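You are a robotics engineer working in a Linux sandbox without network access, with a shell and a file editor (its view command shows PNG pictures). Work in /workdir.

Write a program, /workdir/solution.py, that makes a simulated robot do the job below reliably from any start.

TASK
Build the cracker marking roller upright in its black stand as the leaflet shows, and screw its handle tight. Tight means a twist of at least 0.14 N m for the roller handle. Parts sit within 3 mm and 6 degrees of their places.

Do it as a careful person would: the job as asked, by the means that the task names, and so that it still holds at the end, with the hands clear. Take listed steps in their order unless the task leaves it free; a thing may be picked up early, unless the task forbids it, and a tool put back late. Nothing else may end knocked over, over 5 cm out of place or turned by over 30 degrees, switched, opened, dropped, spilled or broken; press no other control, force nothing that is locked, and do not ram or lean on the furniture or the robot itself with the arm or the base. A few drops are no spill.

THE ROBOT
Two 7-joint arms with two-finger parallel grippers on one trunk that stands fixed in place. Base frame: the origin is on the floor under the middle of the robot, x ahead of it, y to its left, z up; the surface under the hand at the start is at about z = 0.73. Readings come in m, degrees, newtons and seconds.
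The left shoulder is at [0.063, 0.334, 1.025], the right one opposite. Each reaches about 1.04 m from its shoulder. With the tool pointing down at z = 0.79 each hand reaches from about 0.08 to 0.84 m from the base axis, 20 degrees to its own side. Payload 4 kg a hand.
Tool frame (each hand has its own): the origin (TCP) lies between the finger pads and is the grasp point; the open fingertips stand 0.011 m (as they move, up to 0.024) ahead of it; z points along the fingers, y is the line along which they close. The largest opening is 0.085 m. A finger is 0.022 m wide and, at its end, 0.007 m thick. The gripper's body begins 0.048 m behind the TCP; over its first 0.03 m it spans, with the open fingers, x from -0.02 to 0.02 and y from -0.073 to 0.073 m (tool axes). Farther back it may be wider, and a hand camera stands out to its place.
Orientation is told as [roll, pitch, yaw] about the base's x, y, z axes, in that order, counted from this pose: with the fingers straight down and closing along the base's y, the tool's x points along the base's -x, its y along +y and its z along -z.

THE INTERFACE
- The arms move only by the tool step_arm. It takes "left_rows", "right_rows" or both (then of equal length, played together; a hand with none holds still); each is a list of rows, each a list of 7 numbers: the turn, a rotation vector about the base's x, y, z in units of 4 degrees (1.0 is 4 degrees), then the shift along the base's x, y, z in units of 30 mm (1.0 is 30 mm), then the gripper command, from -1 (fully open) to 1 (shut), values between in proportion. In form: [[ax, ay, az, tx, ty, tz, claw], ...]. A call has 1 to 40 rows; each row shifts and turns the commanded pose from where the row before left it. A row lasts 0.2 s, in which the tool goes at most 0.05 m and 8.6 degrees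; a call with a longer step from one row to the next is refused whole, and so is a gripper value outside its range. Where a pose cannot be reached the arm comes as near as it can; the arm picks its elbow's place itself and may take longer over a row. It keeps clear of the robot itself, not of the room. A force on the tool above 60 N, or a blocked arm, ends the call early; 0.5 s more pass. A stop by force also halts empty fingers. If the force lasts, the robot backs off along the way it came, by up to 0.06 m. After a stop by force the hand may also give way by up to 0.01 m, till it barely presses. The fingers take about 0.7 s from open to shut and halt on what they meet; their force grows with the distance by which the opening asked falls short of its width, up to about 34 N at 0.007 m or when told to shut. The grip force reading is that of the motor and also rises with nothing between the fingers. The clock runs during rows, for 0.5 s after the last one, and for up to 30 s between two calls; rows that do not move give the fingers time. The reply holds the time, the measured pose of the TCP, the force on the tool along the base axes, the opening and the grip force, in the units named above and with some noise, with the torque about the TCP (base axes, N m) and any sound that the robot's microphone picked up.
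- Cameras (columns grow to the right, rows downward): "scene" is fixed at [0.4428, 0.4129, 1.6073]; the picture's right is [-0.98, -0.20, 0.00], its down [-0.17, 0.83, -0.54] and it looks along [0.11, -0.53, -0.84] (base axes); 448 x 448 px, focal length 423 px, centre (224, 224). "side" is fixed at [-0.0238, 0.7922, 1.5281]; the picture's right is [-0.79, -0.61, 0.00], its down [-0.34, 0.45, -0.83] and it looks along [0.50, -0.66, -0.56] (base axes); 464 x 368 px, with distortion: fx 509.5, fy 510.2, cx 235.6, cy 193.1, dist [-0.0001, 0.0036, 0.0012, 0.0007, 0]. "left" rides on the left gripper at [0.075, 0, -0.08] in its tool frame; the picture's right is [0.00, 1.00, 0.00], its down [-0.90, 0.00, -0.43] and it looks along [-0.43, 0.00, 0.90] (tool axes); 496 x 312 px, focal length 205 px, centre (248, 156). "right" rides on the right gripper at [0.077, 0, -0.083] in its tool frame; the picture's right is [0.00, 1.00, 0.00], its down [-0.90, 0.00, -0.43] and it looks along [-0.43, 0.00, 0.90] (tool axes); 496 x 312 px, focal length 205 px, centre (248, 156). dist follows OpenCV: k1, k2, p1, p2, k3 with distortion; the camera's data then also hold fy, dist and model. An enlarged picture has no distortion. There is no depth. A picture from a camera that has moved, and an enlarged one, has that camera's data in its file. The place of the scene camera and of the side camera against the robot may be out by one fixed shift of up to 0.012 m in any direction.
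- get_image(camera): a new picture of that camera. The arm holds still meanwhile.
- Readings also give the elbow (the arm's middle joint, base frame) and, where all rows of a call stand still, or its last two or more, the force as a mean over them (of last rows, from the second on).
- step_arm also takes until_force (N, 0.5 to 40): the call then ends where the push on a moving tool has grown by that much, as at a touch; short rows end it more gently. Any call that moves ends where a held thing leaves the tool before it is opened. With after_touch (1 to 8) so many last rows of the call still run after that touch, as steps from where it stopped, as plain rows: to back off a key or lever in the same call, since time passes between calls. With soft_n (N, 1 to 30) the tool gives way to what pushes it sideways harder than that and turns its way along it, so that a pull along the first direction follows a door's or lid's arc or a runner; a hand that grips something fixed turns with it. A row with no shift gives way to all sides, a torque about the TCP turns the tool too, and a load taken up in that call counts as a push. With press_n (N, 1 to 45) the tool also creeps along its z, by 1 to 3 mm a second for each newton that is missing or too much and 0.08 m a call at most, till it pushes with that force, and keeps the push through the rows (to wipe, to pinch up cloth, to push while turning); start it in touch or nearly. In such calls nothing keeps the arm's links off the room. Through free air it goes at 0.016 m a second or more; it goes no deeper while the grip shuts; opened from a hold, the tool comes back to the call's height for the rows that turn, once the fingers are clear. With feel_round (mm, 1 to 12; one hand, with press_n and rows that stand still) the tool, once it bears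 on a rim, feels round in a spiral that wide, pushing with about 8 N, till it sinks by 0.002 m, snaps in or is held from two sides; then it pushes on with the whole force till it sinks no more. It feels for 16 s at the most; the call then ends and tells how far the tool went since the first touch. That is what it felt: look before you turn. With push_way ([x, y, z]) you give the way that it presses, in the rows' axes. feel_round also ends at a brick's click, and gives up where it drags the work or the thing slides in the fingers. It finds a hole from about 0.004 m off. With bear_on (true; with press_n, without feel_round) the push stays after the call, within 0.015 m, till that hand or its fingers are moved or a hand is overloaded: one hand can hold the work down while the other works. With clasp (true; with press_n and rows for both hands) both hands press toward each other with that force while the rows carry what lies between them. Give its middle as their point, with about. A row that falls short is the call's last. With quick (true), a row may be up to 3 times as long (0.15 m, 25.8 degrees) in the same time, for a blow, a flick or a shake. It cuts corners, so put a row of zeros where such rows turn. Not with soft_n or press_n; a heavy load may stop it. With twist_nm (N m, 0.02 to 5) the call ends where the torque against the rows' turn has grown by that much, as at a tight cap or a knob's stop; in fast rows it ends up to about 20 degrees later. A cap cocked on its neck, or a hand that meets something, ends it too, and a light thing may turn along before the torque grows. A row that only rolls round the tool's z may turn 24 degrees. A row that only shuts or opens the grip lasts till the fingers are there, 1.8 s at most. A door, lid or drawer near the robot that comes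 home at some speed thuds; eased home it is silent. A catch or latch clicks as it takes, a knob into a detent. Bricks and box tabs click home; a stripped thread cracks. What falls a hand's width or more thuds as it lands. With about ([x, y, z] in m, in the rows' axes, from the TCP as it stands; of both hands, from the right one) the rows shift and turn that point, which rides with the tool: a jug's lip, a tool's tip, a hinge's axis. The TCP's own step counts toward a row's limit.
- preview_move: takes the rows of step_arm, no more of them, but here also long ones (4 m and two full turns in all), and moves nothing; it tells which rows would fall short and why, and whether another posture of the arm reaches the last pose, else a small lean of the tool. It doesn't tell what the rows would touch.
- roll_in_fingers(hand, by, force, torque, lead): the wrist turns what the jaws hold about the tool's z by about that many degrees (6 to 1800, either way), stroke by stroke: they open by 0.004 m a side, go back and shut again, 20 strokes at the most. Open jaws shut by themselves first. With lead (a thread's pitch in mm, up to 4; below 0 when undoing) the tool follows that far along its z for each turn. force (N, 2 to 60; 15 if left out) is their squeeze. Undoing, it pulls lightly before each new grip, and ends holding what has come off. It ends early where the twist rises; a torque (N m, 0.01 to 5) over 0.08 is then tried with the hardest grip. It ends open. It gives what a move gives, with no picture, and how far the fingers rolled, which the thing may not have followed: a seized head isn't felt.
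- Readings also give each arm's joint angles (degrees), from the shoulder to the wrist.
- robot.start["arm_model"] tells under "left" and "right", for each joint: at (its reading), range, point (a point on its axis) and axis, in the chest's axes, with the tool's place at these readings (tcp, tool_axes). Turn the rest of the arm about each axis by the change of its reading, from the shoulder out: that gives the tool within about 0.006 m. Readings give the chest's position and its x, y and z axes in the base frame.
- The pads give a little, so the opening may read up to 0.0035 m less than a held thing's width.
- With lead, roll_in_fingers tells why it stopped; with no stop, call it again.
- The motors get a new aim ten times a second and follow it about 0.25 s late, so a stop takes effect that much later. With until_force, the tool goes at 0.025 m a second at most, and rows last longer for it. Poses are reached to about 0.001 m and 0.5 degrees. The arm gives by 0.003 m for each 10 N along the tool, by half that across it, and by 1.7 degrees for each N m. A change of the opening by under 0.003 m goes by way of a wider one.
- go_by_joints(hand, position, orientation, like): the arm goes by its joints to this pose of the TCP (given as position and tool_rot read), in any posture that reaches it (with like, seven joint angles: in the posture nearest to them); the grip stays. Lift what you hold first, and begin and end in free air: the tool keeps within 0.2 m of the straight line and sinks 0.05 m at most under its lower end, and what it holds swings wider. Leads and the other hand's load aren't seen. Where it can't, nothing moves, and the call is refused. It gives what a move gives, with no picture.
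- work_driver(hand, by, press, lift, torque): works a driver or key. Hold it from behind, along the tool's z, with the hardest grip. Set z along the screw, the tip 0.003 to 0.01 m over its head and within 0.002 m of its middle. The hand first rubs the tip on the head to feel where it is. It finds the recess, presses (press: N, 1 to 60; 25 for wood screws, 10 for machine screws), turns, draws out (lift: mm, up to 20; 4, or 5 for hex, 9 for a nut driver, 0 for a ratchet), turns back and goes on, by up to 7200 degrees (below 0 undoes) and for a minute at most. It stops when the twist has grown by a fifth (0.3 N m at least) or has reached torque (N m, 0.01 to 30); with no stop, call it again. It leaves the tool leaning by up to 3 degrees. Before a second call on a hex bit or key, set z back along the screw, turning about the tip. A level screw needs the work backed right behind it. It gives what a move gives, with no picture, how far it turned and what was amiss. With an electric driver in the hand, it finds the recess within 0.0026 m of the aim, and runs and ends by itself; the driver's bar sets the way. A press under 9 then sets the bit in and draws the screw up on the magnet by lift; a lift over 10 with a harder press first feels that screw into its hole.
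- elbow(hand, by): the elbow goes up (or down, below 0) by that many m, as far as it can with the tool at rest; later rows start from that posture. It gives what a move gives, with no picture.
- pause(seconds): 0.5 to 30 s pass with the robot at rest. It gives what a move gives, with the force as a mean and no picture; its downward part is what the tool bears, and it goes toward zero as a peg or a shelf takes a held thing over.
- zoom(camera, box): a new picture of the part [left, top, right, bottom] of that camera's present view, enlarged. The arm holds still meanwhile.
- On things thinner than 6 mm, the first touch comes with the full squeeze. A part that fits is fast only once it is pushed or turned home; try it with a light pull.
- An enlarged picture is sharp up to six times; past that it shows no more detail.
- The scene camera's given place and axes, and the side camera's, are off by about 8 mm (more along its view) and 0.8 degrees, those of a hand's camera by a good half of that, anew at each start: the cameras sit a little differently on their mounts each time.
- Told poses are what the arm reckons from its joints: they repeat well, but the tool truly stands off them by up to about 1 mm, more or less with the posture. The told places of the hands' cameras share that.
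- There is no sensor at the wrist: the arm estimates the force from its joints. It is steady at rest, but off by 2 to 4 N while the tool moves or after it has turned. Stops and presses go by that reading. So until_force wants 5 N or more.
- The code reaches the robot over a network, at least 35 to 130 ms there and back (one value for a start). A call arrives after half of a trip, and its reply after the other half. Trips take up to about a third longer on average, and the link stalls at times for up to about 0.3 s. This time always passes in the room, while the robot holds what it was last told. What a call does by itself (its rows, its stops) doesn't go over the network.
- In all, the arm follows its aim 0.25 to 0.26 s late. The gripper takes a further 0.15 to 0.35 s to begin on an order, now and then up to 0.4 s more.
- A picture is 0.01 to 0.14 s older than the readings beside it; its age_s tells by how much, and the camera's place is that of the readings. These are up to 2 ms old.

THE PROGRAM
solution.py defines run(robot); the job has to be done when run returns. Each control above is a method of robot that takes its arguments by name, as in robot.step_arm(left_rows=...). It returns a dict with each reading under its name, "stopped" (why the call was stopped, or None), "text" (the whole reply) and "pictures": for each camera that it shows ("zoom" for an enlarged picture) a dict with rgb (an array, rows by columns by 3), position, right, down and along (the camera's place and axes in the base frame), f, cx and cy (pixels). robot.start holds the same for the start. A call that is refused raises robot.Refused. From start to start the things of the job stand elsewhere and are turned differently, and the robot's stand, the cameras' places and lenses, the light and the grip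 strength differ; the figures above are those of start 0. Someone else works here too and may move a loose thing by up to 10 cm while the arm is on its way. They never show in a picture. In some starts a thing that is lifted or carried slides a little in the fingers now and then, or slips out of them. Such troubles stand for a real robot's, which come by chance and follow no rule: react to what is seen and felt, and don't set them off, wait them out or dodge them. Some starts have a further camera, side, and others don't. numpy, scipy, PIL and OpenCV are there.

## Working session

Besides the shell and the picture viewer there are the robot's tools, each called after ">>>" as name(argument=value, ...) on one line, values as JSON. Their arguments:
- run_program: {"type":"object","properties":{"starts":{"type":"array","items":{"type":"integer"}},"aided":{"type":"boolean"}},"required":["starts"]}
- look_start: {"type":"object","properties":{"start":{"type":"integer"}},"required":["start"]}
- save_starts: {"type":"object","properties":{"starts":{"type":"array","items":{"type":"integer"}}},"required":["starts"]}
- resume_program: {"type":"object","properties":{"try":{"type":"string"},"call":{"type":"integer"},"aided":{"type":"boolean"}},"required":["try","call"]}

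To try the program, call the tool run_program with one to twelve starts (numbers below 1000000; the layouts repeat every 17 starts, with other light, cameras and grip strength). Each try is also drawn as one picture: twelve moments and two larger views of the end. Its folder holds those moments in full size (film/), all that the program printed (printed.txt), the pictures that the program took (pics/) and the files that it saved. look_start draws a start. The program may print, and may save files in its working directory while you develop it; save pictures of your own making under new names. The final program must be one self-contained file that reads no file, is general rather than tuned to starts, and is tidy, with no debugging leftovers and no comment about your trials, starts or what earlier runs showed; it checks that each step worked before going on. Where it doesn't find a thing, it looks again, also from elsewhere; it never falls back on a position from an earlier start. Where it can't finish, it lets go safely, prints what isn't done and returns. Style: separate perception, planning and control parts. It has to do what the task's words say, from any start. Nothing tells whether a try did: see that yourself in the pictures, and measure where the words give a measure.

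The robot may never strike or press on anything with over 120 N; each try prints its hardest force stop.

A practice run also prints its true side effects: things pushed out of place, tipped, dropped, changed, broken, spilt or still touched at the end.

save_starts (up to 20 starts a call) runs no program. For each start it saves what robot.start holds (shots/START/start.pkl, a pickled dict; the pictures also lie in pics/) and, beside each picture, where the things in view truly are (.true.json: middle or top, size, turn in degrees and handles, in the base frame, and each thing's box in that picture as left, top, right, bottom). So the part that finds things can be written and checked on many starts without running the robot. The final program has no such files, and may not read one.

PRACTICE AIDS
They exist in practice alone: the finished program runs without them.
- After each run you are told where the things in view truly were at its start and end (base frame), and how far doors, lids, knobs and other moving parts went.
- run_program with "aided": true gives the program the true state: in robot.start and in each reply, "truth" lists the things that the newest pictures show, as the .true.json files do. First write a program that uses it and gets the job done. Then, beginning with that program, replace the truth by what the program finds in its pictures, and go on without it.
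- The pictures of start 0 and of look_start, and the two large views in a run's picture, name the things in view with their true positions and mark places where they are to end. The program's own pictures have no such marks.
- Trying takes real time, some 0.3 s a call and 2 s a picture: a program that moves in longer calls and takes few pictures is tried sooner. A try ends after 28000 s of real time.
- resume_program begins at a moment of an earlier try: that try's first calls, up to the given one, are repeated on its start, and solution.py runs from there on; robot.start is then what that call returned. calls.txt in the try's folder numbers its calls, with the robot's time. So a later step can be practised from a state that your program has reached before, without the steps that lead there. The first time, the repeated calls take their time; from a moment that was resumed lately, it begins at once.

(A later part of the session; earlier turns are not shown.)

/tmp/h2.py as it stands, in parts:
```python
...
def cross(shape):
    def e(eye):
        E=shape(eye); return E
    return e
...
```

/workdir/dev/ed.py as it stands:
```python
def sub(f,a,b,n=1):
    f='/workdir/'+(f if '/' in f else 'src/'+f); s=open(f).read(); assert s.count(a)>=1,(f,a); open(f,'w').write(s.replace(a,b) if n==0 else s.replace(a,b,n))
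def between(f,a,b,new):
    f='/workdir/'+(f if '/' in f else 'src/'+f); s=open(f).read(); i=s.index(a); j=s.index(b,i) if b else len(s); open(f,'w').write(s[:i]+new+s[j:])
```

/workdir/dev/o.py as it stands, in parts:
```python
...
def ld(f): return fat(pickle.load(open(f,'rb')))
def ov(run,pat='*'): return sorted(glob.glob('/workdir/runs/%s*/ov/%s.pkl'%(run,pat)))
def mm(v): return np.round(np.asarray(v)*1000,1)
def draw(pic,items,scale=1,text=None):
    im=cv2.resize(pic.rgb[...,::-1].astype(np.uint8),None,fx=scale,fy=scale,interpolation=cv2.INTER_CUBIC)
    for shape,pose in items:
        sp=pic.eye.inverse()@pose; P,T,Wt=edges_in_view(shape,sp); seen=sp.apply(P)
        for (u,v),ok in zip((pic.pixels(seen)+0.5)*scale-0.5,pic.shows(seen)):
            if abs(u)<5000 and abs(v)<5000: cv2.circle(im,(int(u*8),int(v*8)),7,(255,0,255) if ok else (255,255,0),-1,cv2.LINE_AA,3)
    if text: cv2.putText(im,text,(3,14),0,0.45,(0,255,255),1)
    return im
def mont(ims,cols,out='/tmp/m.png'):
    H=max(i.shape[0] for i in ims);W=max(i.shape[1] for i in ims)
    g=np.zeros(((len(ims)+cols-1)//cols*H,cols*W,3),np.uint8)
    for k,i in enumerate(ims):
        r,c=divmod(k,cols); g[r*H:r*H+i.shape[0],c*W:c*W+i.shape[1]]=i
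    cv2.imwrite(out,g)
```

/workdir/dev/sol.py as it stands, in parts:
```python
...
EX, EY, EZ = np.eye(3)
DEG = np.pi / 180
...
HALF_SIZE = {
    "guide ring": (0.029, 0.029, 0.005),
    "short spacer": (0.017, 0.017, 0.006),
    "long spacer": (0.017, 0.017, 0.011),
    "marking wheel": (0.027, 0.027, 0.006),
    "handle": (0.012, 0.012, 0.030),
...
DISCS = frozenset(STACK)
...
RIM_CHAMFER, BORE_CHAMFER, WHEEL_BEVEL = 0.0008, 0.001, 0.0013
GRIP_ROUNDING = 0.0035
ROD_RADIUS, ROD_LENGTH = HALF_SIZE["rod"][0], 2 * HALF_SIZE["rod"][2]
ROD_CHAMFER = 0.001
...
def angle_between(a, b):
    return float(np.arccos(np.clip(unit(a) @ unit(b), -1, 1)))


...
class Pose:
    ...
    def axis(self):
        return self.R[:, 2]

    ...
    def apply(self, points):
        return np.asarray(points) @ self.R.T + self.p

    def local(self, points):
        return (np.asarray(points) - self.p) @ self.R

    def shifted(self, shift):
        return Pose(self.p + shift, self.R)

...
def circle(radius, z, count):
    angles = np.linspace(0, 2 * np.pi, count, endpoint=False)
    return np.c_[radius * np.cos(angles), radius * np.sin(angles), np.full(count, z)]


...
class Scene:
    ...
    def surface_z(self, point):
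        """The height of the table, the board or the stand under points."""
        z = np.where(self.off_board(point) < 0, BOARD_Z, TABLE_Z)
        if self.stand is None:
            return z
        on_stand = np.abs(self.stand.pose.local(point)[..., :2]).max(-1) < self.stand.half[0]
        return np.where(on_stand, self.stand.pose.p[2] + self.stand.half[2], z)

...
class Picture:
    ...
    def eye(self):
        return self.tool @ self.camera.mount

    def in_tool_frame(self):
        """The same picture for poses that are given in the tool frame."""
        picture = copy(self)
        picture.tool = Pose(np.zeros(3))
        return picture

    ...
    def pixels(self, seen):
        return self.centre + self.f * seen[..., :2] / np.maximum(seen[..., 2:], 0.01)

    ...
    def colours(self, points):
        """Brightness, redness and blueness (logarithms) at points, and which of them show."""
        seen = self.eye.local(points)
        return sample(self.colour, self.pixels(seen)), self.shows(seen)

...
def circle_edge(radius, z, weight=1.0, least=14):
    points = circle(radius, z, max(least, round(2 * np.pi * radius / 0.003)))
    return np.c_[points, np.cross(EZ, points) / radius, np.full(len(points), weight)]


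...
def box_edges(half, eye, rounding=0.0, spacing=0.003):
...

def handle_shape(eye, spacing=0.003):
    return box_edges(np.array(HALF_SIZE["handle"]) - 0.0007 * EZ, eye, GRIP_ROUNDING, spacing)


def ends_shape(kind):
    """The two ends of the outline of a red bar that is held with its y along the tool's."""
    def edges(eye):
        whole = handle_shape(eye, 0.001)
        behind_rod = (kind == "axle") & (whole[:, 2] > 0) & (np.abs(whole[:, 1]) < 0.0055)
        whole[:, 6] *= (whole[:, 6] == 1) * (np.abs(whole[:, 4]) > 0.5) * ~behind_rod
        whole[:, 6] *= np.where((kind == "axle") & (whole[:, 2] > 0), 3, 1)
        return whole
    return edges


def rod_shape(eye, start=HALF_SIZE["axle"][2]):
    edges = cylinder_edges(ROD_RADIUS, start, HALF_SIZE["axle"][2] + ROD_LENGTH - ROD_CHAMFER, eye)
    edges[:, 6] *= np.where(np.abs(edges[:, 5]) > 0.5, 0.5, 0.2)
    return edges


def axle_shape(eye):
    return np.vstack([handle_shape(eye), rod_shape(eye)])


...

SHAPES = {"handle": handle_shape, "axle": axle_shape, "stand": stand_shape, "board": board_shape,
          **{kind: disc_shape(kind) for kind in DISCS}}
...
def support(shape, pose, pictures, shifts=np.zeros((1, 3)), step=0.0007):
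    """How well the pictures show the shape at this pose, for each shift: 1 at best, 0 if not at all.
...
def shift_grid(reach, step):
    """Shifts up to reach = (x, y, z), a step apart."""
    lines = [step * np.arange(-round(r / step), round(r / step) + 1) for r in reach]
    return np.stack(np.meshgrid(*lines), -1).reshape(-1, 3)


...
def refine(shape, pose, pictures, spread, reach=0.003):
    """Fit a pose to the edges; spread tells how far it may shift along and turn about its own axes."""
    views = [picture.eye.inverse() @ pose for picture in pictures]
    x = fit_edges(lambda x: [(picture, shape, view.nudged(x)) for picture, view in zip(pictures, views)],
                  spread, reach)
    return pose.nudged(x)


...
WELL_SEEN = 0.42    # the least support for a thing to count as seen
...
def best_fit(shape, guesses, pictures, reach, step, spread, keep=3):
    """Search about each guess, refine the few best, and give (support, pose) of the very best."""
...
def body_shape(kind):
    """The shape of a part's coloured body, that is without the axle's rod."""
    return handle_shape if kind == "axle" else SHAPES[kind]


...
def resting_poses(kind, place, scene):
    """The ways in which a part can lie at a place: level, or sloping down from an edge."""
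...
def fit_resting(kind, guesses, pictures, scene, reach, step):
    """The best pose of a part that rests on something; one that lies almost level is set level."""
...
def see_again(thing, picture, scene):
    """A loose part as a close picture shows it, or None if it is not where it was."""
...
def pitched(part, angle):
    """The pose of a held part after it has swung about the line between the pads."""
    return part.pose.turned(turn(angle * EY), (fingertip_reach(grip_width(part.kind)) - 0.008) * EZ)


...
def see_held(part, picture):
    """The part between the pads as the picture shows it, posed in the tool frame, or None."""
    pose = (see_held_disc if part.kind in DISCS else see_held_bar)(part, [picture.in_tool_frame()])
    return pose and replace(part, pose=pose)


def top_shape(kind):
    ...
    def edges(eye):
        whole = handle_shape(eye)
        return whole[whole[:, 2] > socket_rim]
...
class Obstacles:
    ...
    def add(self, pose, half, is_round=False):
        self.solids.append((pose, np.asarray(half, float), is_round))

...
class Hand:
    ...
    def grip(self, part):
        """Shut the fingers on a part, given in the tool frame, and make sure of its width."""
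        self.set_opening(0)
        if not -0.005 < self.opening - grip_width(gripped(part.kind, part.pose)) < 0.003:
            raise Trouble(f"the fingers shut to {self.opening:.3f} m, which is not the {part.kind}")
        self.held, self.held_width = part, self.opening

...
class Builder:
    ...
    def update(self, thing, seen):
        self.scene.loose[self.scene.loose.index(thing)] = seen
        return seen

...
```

```bash
cd /workdir && cat > /tmp/h1.py <<'E'
exec(open('dev/o.py').read())
ims=[]
for s in (19,10,22,1,3,8,11,14,15,16):
    for f in ov('022_start%d/'%s if 0 else '022_start%d'%s,'*see_again'):
        if '/022_start%d/'%s not in f: continue
        thing,pic,scene=ld(f)
        if thing.kind!='handle': continue
        spread=np.array([0.003,0.003,0.003,6*DEG,6*DEG,5*DEG])
        sc,pose=best_fit(handle_shape,[thing.pose,*resting_poses('handle',thing.pose.p,scene)],[pic],(0.015,0.015,0),0.003,spread)
        l=fit_resting('handle',[thing.pose],[pic],scene,0.015,0.003)
        print(s,f[-18:],'free %.2f'%sc,mm(pose.p),np.degrees(np.cross(EZ,pose.axis)).round(1),'final %.2f'%l[0],mm(l[1].p),'eye',mm(pic.eye.p-pose.p))
        c=pic.pixels(pic.eye.local(pose.p)).astype(int)
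        ims.append(draw(pic,[(handle_shape,l[1])],1,str(s)))
        break
mont(ims[:9],3)
E
python3 /tmp/h1.py
```

```text
19 /066_see_again.pkl free 0.97 [ 507.1 -231.2  772.9] [ 0.8 -0.2  0. ] final 0.88 [ 507.  -231.5  770. ] eye [ 14.6  74.4 176.4]
10 /053_see_again.pkl free 0.96 [542.2 140.1 771.5] [-1.2 -1.2  0. ] final 0.93 [541.2 141.3 770. ] eye [ 55.9 -64.7 175.8]
22 /052_see_again.pkl free 0.93 [ 613.7 -220.7  770. ] [-0.2 -0.2  0. ] final 0.93 [ 613.6 -220.7  770. ] eye [  2.6  22.8 198.1]
1 /057_see_again.pkl free 0.93 [ 385.8 -253.6  772.4] [-1.1 -0.2  0. ] final 0.91 [ 385.6 -254.1  770. ] eye [-16.3 -49.2 189.6]
3 /060_see_again.pkl free 0.93 [392.9 -41.2 763.5] [ 0.1  0.4 -0. ] final 0.85 [392.8 -41.3 760. ] eye [-47.2   5.  183.1]
8 /052_see_again.pkl free 0.96 [435.8 -22.9 772.8] [ 0.1  0.4 -0. ] final 0.90 [435.8 -22.8 770. ] eye [-39.2  29.  184. ]
11 /055_see_again.pkl free 0.97 [ 352.  -273.   772.9] [ 0.2  0.8 -0. ] final 0.90 [ 351.8 -273.   770. ] eye [-54.5  17.6 191. ]
14 /052_see_again.pkl free 0.92 [ 308.5 -413.3  773.1] [ 0.1  0.8 -0. ] final 0.92 [ 308.7 -413.3  770. ] eye [ -6.5 -13.7 194. ]
15 /052_see_again.pkl free 0.80 [ 730.6 -229.3  772.7] [ 0.2 -1.2  0. ] final 0.85 [ 730.7 -229.   770. ] eye [ 17.8  10.1 185.3]
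16 /056_see_again.pkl free 0.94 [ 537.8 -441.1  772.8] [-0.2 -1.1  0. ] final 0.94 [ 537.8 -441.1  772.8] eye [ 69.5   5.2 165.4]
```

View /tmp/m.png

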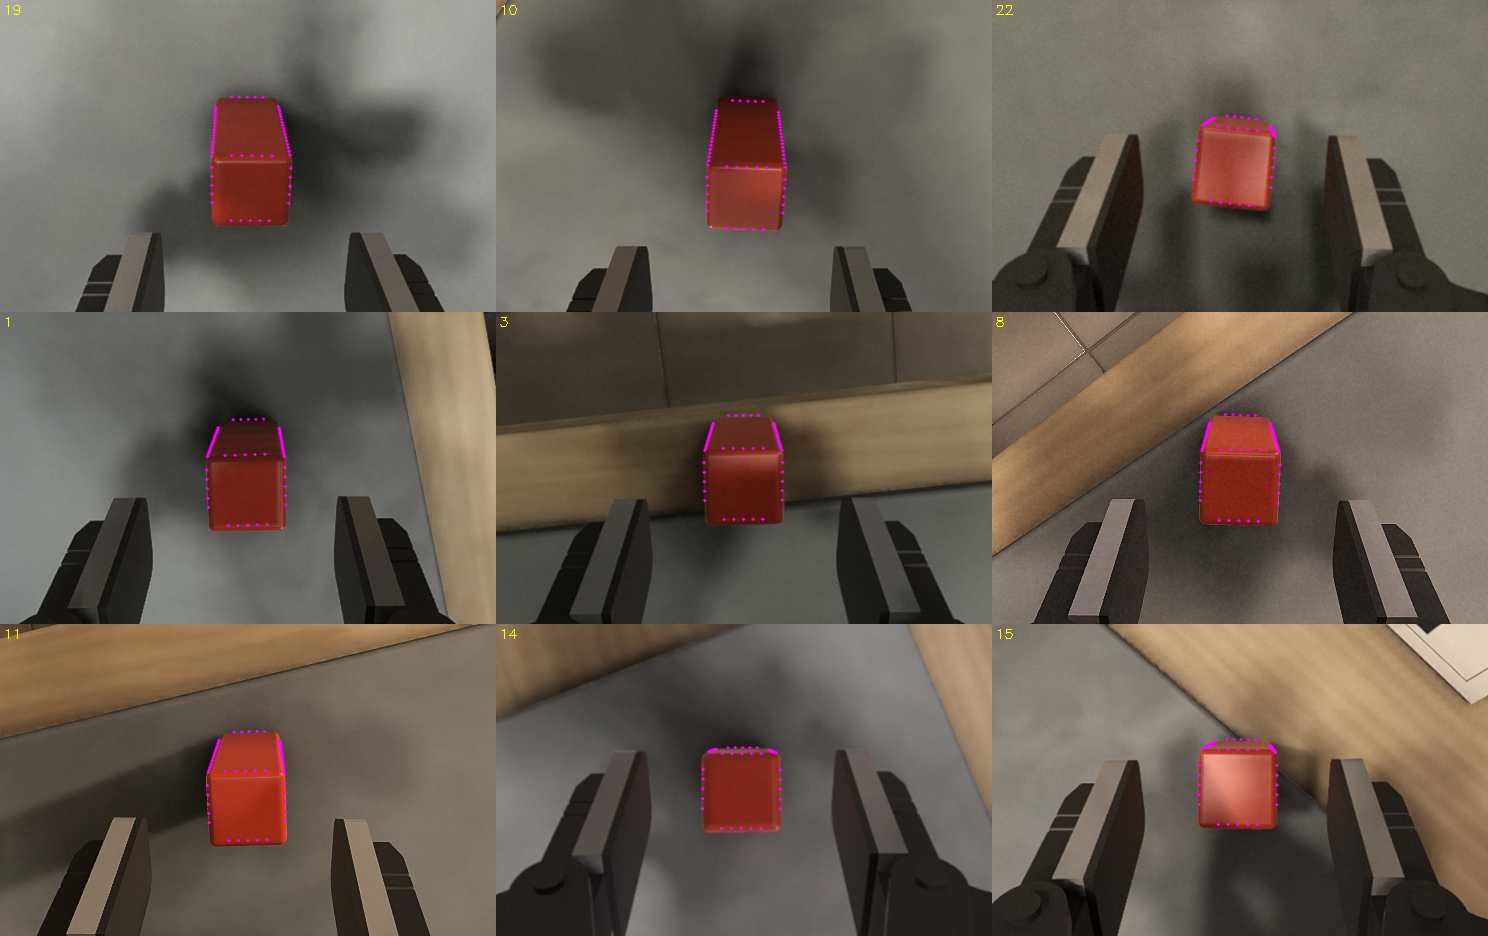

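```bash
cd /workdir && cat > /tmp/h2.py <<'E'
exec(open('dev/o.py').read())
D=[]
for s in (0,7,19,10,22,1,3,8,11,14,15,16):
    for f in ov('022_start%d'%s,'*see_again'):
        if '/022_start%d/'%s not in f: continue
        thing,pic,scene=ld(f)
        if thing.kind in('handle','axle'):
            sc,pose=fit_resting(thing.kind,[thing.pose],[pic],scene,0.015,0.003)
            D.append((s,thing.kind,pose,pic,scene))
print(len(D))
for r,dz in ((0.0035,0.0007),(0.003,0),(0.0025,0),(0.002,0),(0.0015,0),(0.001,0),(0.002,0.0005)):
    shape=lambda eye:box_edges(np.array(HALF_SIZE['handle'])-dz*EZ,eye,r)
    out={}
    for s,kind,pose,pic,scene in D:
        p=refine(shape,pose,[pic],(0.003,0.003,0.003,2*DEG,2*DEG,2*DEG),0.002)
        stand=abs(pose.axis[2])>0.7
        z0=scene.surface_z(p.p)+(0.03 if stand else 0.012)
        out.setdefault((kind,bool(stand)),[]).append((support(shape,p,[pic])[0],(p.p[2]-z0)*1000))
    print(r,dz,' | '.join('%s n%d sc %.3f dz %.1f±%.1f'%(k,len(v),np.mean(v,0)[0],np.median(v,0)[1],np.std(v,0)[1]) for k,v in out.items()))
E
python3 /tmp/h2.py
```

```text
40
0.0035 0.0007 ('axle', False) n14 sc 0.854 dz -1.9±0.9 | ('handle', False) n10 sc 0.948 dz 1.2±1.5 | ('handle', True) n16 sc 0.943 dz 3.1±1.4
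0.003 0 ('axle', False) n14 sc 0.875 dz -2.6±0.5 | ('handle', False) n10 sc 0.941 dz -1.2±1.6 | ('handle', True) n16 sc 0.943 dz 1.6±1.0
0.0025 0 ('axle', False) n14 sc 0.863 dz -3.1±0.6 | ('handle', False) n10 sc 0.938 dz -0.7±1.5 | ('handle', True) n16 sc 0.944 dz 0.7±0.6
0.002 0 ('axle', False) n14 sc 0.860 dz -3.6±0.5 | ('handle', False) n10 sc 0.940 dz -0.3±1.2 | ('handle', True) n16 sc 0.943 dz -0.5±0.7
0.0015 0 ('axle', False) n14 sc 0.853 dz -4.0±0.7 | ('handle', False) n10 sc 0.938 dz -0.8±1.0 | ('handle', True) n16 sc 0.942 dz -1.5±0.7
0.001 0 ('axle', False) n14 sc 0.841 dz -4.7±0.6 | ('handle', False) n10 sc 0.933 dz -1.2±0.6 | ('handle', True) n16 sc 0.939 dz -2.6±0.8
0.002 0.0005 ('axle', False) n14 sc 0.860 dz -3.5±0.5 | ('handle', False) n10 sc 0.935 dz -0.8±1.1 | ('handle', True) n16 sc 0.943 dz -0.1±0.6
```

```bash
cd /workdir && grep -n "handle_shape\|GRIP_ROUNDING" src/*.py dev/*.py | grep -v "dev/sol.py" | cut -c1-170; cat > /tmp/e.py <<'E'
exec(open('/workdir/dev/ed.py').read())
sub('00_head.py','GRIP_ROUNDING = 0.0035\n','BAR_ROUNDING = {"axle": 0.004, "handle": 0.0022}\n')
between('10_pictures.py','def handle_shape(eye','def ends_shape','''def bar_shape(kind, spacing=0.003):
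    """The handle, or the axle's grip."""
    return lambda eye: box_edges(HALF_SIZE[kind], eye, BAR_ROUNDING[kind], spacing)


''')
sub('10_pictures.py','whole = handle_shape(eye, 0.001)','whole = bar_shape(kind, 0.001)(eye)')
sub('10_pictures.py','np.vstack([handle_shape(eye), rod_shape(eye)])','np.vstack([bar_shape("axle")(eye), rod_shape(eye)])')
sub('10_pictures.py','SHAPES = {"handle": handle_shape,','SHAPES = {"handle": bar_shape("handle"),')
sub('11_find.py','return handle_shape if kind == "axle" else SHAPES[kind]','return SHAPES[kind] if kind in DISCS else bar_shape(kind)')
sub('12_close.py','whole = handle_shape(eye)','whole = bar_shape(kind)(eye)')
E
python3 /tmp/e.py; cat src/*.py > dev/sol.py; cat > /tmp/h3.py <<'E'
exec(open('dev/o.py').read())
D=[];H=[]
for s in (0,7,19,10,22,1,3,8,11,14,15,16):
    for f in ov('022_start%d'%s,'*see_again')+ov('022_start%d'%s,'*see_held'):
        if '/022_start%d/'%s not in f: continue
        a=ld(f)
        if a[0].kind in('handle','axle'): (D if 'again' in f else H).append((s,f[-17:-13],*a))
for ra,rh in ((0.0035,0.0022),(0.004,0.0022),(0.0045,0.002),(0.005,0.0025)):
    BAR_ROUNDING.update(axle=ra,handle=rh); out={}
    for s,f,thing,pic,scene in D:
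        if thing.kind!='axle': continue
        p=refine(bar_shape('axle'),thing.pose,[pic],(0.003,0.003,0.003,2*DEG,2*DEG,2*DEG),0.004)
        p=refine(bar_shape('axle'),p,[pic],(0.003,0.003,0.003,2*DEG,2*DEG,2*DEG),0.002)
        out.setdefault('a',[]).append((support(bar_shape('axle'),p,[pic])[0],(p.p[2]-scene.surface_z(p.p)-0.012)*1000))
    print(ra,rh,[(np.mean(v,0)[0].round(3),np.median(v,0)[1].round(1)) for v in out.values()])
    for kind in ('axle','handle'):
        o=[];seen=set()
        for s,f,part,pic in H:
            if part.kind!=kind or s in seen or (kind=='handle' and abs(part.pose.axis[2])<0.7): continue
            seen.add(s); r=see_held(part,pic)
            o.append('%d:None'%s if r is None else '%d:%.1f,%.1f,%.1f'%(s,*mm(r.pose.p-part.pose.p)[[0,2]],np.degrees(np.cross(part.pose.axis,r.pose.axis))[1]))
        print('   ',kind,' '.join(o))
E
python3 /tmp/h3.py
```

```text
src/00_head.py:47:GRIP_ROUNDING = 0.0035
src/10_pictures.py:220:def handle_shape(eye, spacing=0.003):
src/10_pictures.py:221:    return box_edges(np.array(HALF_SIZE["handle"]) - 0.0007 * EZ, eye, GRIP_ROUNDING, spacing)
src/10_pictures.py:227:        whole = handle_shape(eye, 0.001)
src/10_pictures.py:242:    return np.vstack([handle_shape(eye), rod_shape(eye)])
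src/10_pictures.py:285:SHAPES = {"handle": handle_shape, "axle": axle_shape, "stand": stand_shape, "board": board_shape,
src/11_find.py:137:    return handle_shape if kind == "axle" else SHAPES[kind]
src/12_close.py:79:        whole = handle_shape(eye)
0.0035 0.0022 [(np.float64(0.862), np.float64(-2.7))]
    axle 0:-0.5,0.3,0.7 7:-0.3,0.6,0.7 19:-0.5,0.3,0.5 10:-0.3,0.0,0.3 22:-0.4,0.2,0.5 1:-0.3,0.3,0.5 3:-1.0,-0.2,0.5 8:-0.5,0.1,0.4 11:-0.4,0.0,0.3 14:-0.3,1.1,1.1 15:-0.4,-0.2,0.1 16:-0.0,-0.0,-0.0
    handle 0:0.6,0.6,0.2 7:-0.7,-0.2,0.3 19:-0.2,-0.1,-0.0 10:0.7,0.5,0.1 22:-0.6,-0.4,-0.2 1:-1.0,-0.6,-0.2 3:-0.5,-0.2,-0.2 8:-0.4,-0.3,-0.0 11:-0.3,-0.3,0.0 14:-0.4,-0.4,0.2 15:-0.5,0.1,-0.8 16:-0.2,1.5,-1.1
0.004 0.0022 [(np.float64(0.846), np.float64(-1.9))]
    axle 0:-0.3,0.3,0.5 7:-0.1,0.5,0.5 19:-0.3,0.1,0.2 10:-0.1,-0.1,-0.0 22:-0.2,0.1,0.2 1:-0.1,0.1,0.2 3:-0.8,-0.4,0.2 8:-0.2,-0.1,0.1 11:-0.2,-0.1,0.0 14:-0.1,0.9,0.8 15:-0.2,-0.4,-0.2 16:0.2,-0.3,-0.3
    handle 0:0.6,0.6,0.2 7:-0.7,-0.2,0.3 19:-0.2,-0.1,-0.0 10:0.7,0.5,0.1 22:-0.6,-0.4,-0.2 1:-1.0,-0.6,-0.2 3:-0.5,-0.2,-0.2 8:-0.4,-0.3,-0.0 11:-0.3,-0.3,0.0 14:-0.4,-0.4,0.2 15:-0.5,0.1,-0.8 16:-0.2,1.5,-1.1
0.0045 0.002 [(np.float64(0.843), np.float64(-1.5))]
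    axle 0:2.8,-13.7,-15.8 7:0.1,0.4,0.2 19:-0.1,-0.1,-0.0 10:0.0,-0.3,-0.2 22:0.1,-0.1,-0.1 1:0.1,-0.0,-0.1 3:-0.6,-0.5,-0.0 8:-0.0,-0.3,-0.2 11:-0.0,-0.3,-0.2 14:0.2,0.7,0.5 15:0.0,-0.5,-0.4 16:0.4,-0.5,-0.5
    handle 0:0.6,0.6,0.2 7:-0.7,-0.2,0.4 19:-0.2,-0.0,-0.1 10:0.7,0.6,-0.0 22:-0.6,-0.4,-0.2 1:-1.0,-0.5,-0.2 3:-0.6,-0.1,-0.3 8:-0.4,-0.2,-0.1 11:-0.4,-0.2,-0.1 14:-0.4,-0.4,0.1 15:-0.5,0.1,-0.8 16:-0.3,1.7,-1.2
0.005 0.0025 [(np.float64(0.84), np.float64(-1.3))]
    axle 0:3.7,-14.6,-15.8 7:0.3,0.2,-0.0 19:0.2,-0.3,-0.3 10:0.2,-0.4,-0.5 22:0.1,-0.3,-0.3 1:0.3,-0.2,-0.4 3:-0.4,-0.7,-0.3 8:0.2,-0.4,-0.4 11:0.2,-0.5,-0.5 14:0.4,0.5,0.2 15:0.1,-0.7,-0.6 16:0.5,-0.7,-0.6
    handle 0:-0.1,0.6,1.1 7:-0.6,-0.3,0.2 19:-0.1,-0.3,0.2 10:0.8,0.3,0.2 22:-0.6,-0.5,-0.1 1:-0.9,-0.7,0.0 3:-0.5,-0.3,-0.1 8:-0.3,-0.4,0.1 11:-0.3,-0.4,0.2 14:-0.4,-0.4,0.2 15:-0.5,0.1,-0.7 16:-0.1,1.4,-0.9
```

```bash
cd /workdir && cat > /tmp/h4.py <<'E'
exec(open('dev/o.py').read())
ims=[]
for s in (0,7,19,10,22,1,3,8,11,14,15,16):
    o=[]
    for f in ov('022_start%d'%s,'*see_held'):
        if '/022_start%d/'%s not in f: continue
        part,pic=ld(f)
        if part.kind not in('handle','axle'): continue
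        r=see_held(part,pic); P=[pic.in_tool_frame()]
        o.append('%s %.2f/%.2f'%(part.kind[0],support(ends_shape(part.kind),r.pose,P)[0],support(SHAPES[part.kind],r.pose,P)[0]))
        if part.kind=='axle' and len(o)==1 and s in (0,14,3,7): ims.append(draw(P[0],[(ends_shape('axle'),r.pose)],1.5,str(s)))
    print(s,' '.join(o))
mont(ims,2)
E
python3 /tmp/h4.py
```

```text
0 a 0.62/0.61 a 0.97/0.73 h 0.91/0.87 h 0.98/0.96 h 0.99/0.94 h 0.99/0.95 h 0.98/0.96 h 0.94/0.60 h 0.99/0.96 h 0.98/0.94 h 0.96/0.90
7 a 0.73/0.64 a 0.94/0.77 h 0.81/0.80 h 0.91/0.55 h 0.98/0.92 h 0.97/0.90
19 a 0.88/0.65 a 0.96/0.80 h 0.98/0.95 h 0.87/0.89
10 a 0.95/0.66 a 0.94/0.77 h 0.96/0.93 h 0.95/0.93
22 a 0.93/0.68 a 0.90/0.73 h 0.96/0.84 h 0.97/0.82
1 a 0.92/0.73 a 0.88/0.82 h 0.98/0.88 h 0.98/0.90
3 a 0.94/0.68 a 0.97/0.79 h 0.97/0.88 h 0.98/0.92
8 a 0.96/0.74 a 0.97/0.78 h 0.98/0.94 h 0.93/0.89
11 a 0.91/0.74 a 0.97/0.75 h 0.99/0.92 h 0.96/0.91
14 a 0.83/0.72 a 0.96/0.75 h 0.96/0.81 h 0.98/0.94
15 a 0.96/0.68 a 0.89/0.80 h 0.89/0.70 h 0.97/0.86
16 a 0.90/0.76 a 0.96/0.74 h 0.98/0.89 h 0.84/0.85 h 0.87/0.86 h 0.92/0.88 h 0.99/0.93 h 0.88/0.87 h 0.86/0.89
```

View /tmp/m.png

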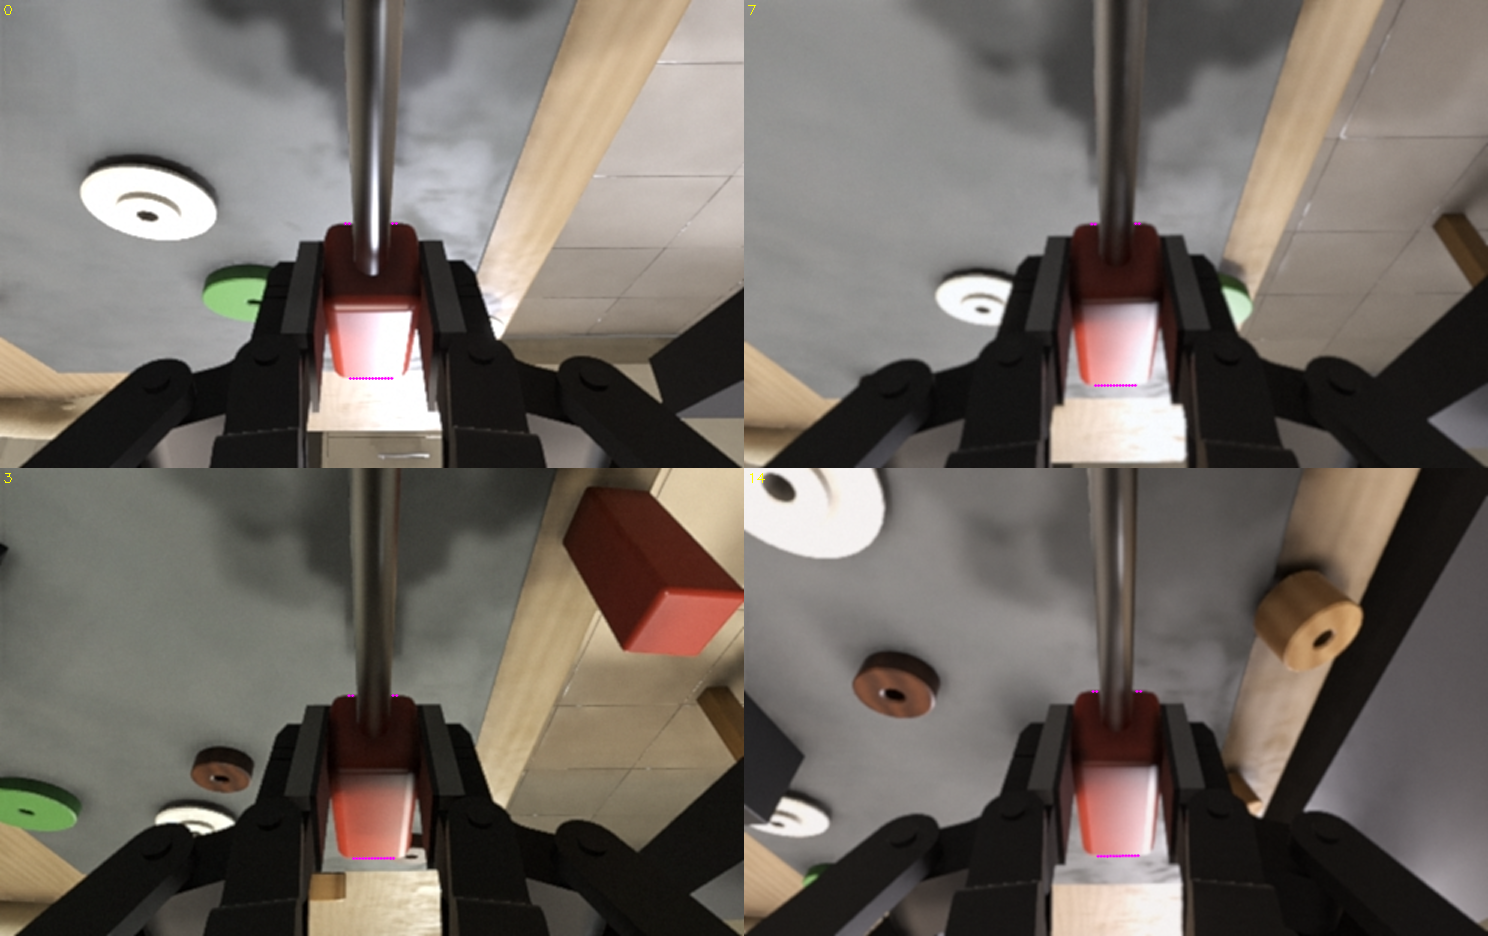

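```bash
cd /workdir && cat > /tmp/e.py <<'E'
exec(open('/workdir/dev/ed.py').read())
between('12_close.py','    ends = ends_shape(part.kind)\n','def see_held(','''    ends, whole, best = ends_shape(part.kind), SHAPES[part.kind], (0, None)
    for reach, step, swing_most, doubt in ((0, 0.001, 0, 0), (0.01, 0.001, 16, 0.25), (0.024, 0.002, 64, 0.4)):
        shifts, guesses = shift_grid((reach, 0, reach), step), []
        for pitch in np.linspace(-swing_most, swing_most, 17 if reach else 1) * DEG:
            guess = pitched(part, pitch)
            scores = (support(whole, guess, pictures, shifts, step) + support(ends, guess, pictures, shifts, step)
                      - 0.3 * np.hypot(np.linalg.norm(shifts, axis=1), 0.04 * pitch) / max(reach, step))
            guesses.append((scores.max(), guess.shifted(shifts[scores.argmax()])))
        _, guess = max(guesses, key=lambda entry: entry[0])
        pose = refine(ends, guess, pictures, (0.0007, 0, 0.0007, 0, 0.5 * DEG, 0), 0.0015)
        scores = [support(shape, pose, pictures)[0] for shape in (ends, whole)]
        if min(scores) > WELL_SEEN and sum(scores) - doubt > best[0]:
            best = sum(scores) - doubt, pose
        if scores[0] > 0.6 and best[1] is not None:
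            break
    return best[1]


''')
E
python3 /tmp/e.py; cat src/*.py > dev/sol.py; cat > /tmp/h5.py <<'E'
exec(open('dev/o.py').read())
rng=np.random.default_rng(1)
H=[]
for s in (0,7,19,10,22,1,3,8,11,14,15,16):
    for f in ov('022_start%d'%s,'*see_held'):
        if '/022_start%d/'%s not in f: continue
        part,pic=ld(f)
        if part.kind in('handle','axle'): H.append((s,part,pic))
BAR_ROUNDING['axle']=0.0045; s,part,pic=H[0]; r=see_held(part,pic); print('glare',mm(r.pose.p-part.pose.p))
BAR_ROUNDING['axle']=0.004
for kind in ('axle','handle'):
    for sl,pi in ((0.003,0),(0.006,0),(0,8),(0.004,20)):
        o=[]
        for s,part,pic in [h for h in H if h[1].kind==kind][::3]:
            true=see_held(part,pic); a=rng.uniform(0,2*np.pi)
            prior=replace(true,pose=pitched(true,pi*DEG*rng.choice([-1,1])).shifted(sl*np.array([np.cos(a),0,np.sin(a)])))
            r=see_held(prior,pic); b=np.array([0,0,-0.03])
            e=lambda q:mm(true.pose.local(q.pose.apply(b))[0])
            o.append('None' if r is None else '%.0f>%.1f/%.0f°'%(e(prior),e(r),np.degrees(angle_between(r.pose.axis,true.pose.axis))))
        print(kind,sl,pi,' '.join(o))
E
time python3 /tmp/h5.py
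```

```text
glare [  2.8   0.  -13.7]
axle 0.003 0 2>-0.6/0° -3>-0.0/0° -0>0.5/1° -0>-0.6/1° 2>0.6/1° 2>-0.0/0° -2>0.1/1° 2>-0.3/0°
axle 0.006 0 -3>-2.3/1° -5>-0.9/2° 0>-0.4/1° -2>-1.6/1° -6>-1.0/2° 6>1.1/2° -5>-1.3/2° -1>1.1/2°
axle 0 8 7>18.9/16° -7>0.8/2° -7>1.2/2° 7>7.2/8° 7>5.1/7° 7>7.6/8° 7>-0.2/0° -7>0.8/2°
axle 0.004 20 -20>1.2/27° -16>-14.7/31° 14>8.6/8° -15>1.9/4° -14>1.2/3° 19>7.7/10° -15>1.5/4° -13>1.5/3°
handle 0.003 0 2>0.3/0° -2>-0.3/0° -3>-0.7/0° 3>0.8/0° -2>0.4/0° -2>-0.8/1° -0>-0.2/1° 3>0.6/1° -0>0.7/0° 3>4.7/4° 2>-0.1/0° 1>1.0/1° -1>0.7/0°
handle 0.006 0 -6>-6.2/0° -4>-2.2/2° 4>3.4/0° 5>6.7/0° 6>0.4/0° -6>-0.4/0° -3>-0.4/1° -1>-1.1/2° 4>0.6/0° -3>-0.0/0° -4>5.4/5° -3>-1.4/2° -3>-0.1/2°
handle 0 8 4>4.4/8° 4>5.0/8° -4>-6.0/8° 4>3.8/8° -6>0.5/0° 6>-0.4/1° 5>5.6/6° -6>0.5/1° -6>0.5/0° -5>3.1/2° 6>8.1/8° -6>-6.5/8° -6>-6.4/8°
handle 0.004 20 -7>-9.2/16° 9>7.9/18° 14>10.4/16° -10>-6.4/18° 15>-0.9/3° -13>-9.4/20° 14>12.5/12° 17>0.9/3° -11>1.8/4° 17>14.5/14° -11>-16.4/16° 17>-0.5/3° 17>-0.5/3°
real	0m10.712s
user	0m10.300s
sys	0m0.632s
```

```bash
cd /workdir && cat > /tmp/h6.py <<'E'
exec(open('dev/o.py').read())
ims=[]
for f in ov('022_start0','*with_hole_found')+ov('022_start7','*with_hole_found')+ov('021_start0','*with_hole_found')[:1]:
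    h,pic=ld(f)
    side=np.sign(h.pose.local(pic.eye.p)[2])
    v=[np.median(pic.colours(h.pose.apply(circle(r,side*0.03,16)))[0],0).round(2) for r in (0.0025,0.008)]
    print(f[-40:],v,h.pose.local(pic.eye.p).round(3))
    im=draw(pic,[(SHAPES['handle'],h.pose),(lambda e:circle_edge(0.0025,side*0.03),h.pose)],2)
    c=(pic.pixels(pic.eye.local(h.pose.p))*2).astype(int); im=np.pad(im,((200,200),(200,200),(0,0)))[c[1]:c[1]+400,c[0]:c[0]+400]
    ims.append(im)
mont(ims,4)
E
python3 /tmp/h6.py
```

```text
ns/022_start0/ov/053_with_hole_found.pkl [array([-1.46,  0.83, -0.17], dtype=float32), array([-1.27,  0.75, -0.29], dtype=float32)] [-0.144 -0.063 -0.115]
ns/022_start0/ov/065_with_hole_found.pkl [array([-2.13,  0.9 , -0.1 ], dtype=float32), array([-0.97,  1.02, -0.3 ], dtype=float32)] [-0.051  0.     0.19 ]
ns/022_start0/ov/068_with_hole_found.pkl [array([-1.99,  0.85, -0.12], dtype=float32), array([-0.95,  1.04, -0.3 ], dtype=float32)] [0.    0.048 0.19 ]
ns/022_start0/ov/070_with_hole_found.pkl [array([-0.61,  0.45, -0.06], dtype=float32), array([ 0.21,  0.38, -0.08], dtype=float32)] [ 0.018  0.    -0.2  ]
ns/022_start0/ov/075_with_hole_found.pkl [array([-0.66,  1.07, -0.32], dtype=float32), array([-0.68,  1.04, -0.31], dtype=float32)] [0.001 0.05  0.19 ]
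ns/022_start7/ov/055_with_hole_found.pkl [array([-1.82,  0.96, -0.21], dtype=float32), array([-1.18,  0.91, -0.21], dtype=float32)] [-0.146  0.001  0.15 ]
ns/022_start7/ov/061_with_hole_found.pkl [array([-0.41,  0.9 , -0.22], dtype=float32), array([-0.46,  0.92, -0.24], dtype=float32)] [-0.001 -0.052  0.196]
```

View /tmp/m.png

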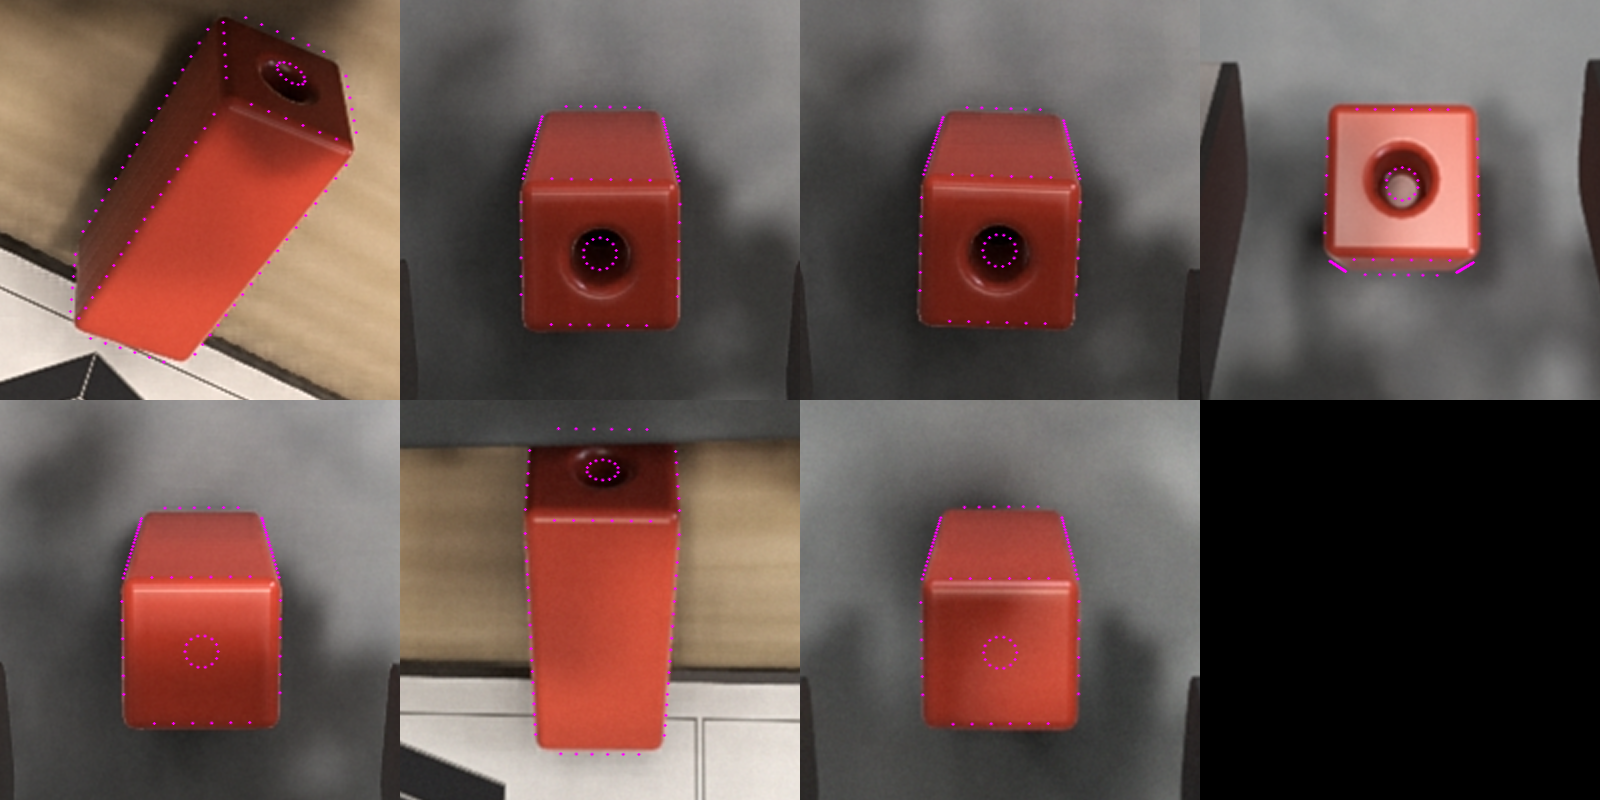

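```bash
cd /workdir && cat > /tmp/h7.py <<'E'
exec(open('dev/o.py').read())
import glob
for f in sorted(glob.glob('/workdir/runs/02[0-2]*/ov/*see_again.pkl')):
    thing,pic,scene=ld(f)
    if thing.kind!='handle': continue
    r=see_again(thing,pic,scene)
    if r is None: print(f,'none'); continue
    eye=r.pose.local(pic.eye.p); side=np.sign(eye[2]); el=np.degrees(np.arcsin((abs(eye[2])-0.03)/np.linalg.norm(eye-side*0.03*EZ)))
    if el<10: continue
    g=shift_grid((0.007,0.007,0),0.0005); g=g[np.linalg.norm(g,axis=1)<0.0072]
    c,_=pic.colours(r.pose.apply(g+side*0.03*EZ)); x,y=g[:,0]/0.007,g[:,1]/0.007
    A=np.c_[x*0+1,x,y]; res=c[:,0]-A@np.linalg.lstsq(A,c[:,0],rcond=None)[0]
    sh=shift_grid((0.0015,0.0015,0),0.0005)@r.pose.R.T
    su=[support(lambda e:circle_edge(rr,side*0.03,1,32),r.pose,[pic],sh,0.0005).max() for rr in (0.0042,0.005,0.0058)]
    print(f[14:-14],'el %.0f'%el,'z %.1f'%(r.pose.p[2]*1000),'res %.3f'%res.std(),np.round(su,2))
E
python3 /tmp/h7.py
```

```text
021_start21/ov/054 el 62 z 760.0 res 0.029 [0.03 0.02 0.02]
022_start0/ov/052 el 29 z 742.0 res 0.359 [0.64 0.71 0.73]
022_start0/ov/064 el 72 z 770.0 res 0.536 [0.81 0.8  0.69]
022_start0/ov/067 el 73 z 770.0 res 0.546 [0.79 0.8  0.73]
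022_start0/ov/069 el 84 z 770.0 res 0.520 [0.75 0.9  0.94]
022_start0/ov/074 el 73 z 770.0 res 0.053 [0.09 0.07 0.07]
022_start1/ov/057 el 72 z 770.0 res 0.022 [0.03 0.05 0.04]
022_start10/ov/053 el 60 z 770.0 res 0.023 [0.01 0.01 0.01]
022_start11/ov/055 el 71 z 770.0 res 0.030 [ 0.   -0.   -0.01]
022_start14/ov/052 el 85 z 770.0 res 0.012 [0.02 0.01 0.01]
022_start15/ov/052 el 82 z 770.0 res 0.062 [0.07 0.08 0.11]
022_start16/ov/056 el 63 z 770.0 res 0.027 [0.03 0.02 0.03]
022_start16/ov/066 el 63 z 770.0 res 0.018 [0.01 0.01 0.01]
022_start19/ov/066 el 63 z 770.0 res 0.023 [0.04 0.04 0.03]
022_start22/ov/052 el 82 z 770.0 res 0.059 [0.02 0.01 0.03]
022_start3/ov/060 el 73 z 760.0 res 0.089 [0.14 0.16 0.17]
022_start7/ov/054 el 39 z 742.0 res 0.320 [0.75 0.58 0.66]
022_start7/ov/058 el 50 z 752.0 res 0.019 [0.04 0.03 0.03]
022_start7/ov/060 el 72 z 770.0 res 0.049 [0.06 0.07 0.06]
022_start8/ov/052 el 72 z 770.0 res 0.039 [0.08 0.08 0.1 ]
```

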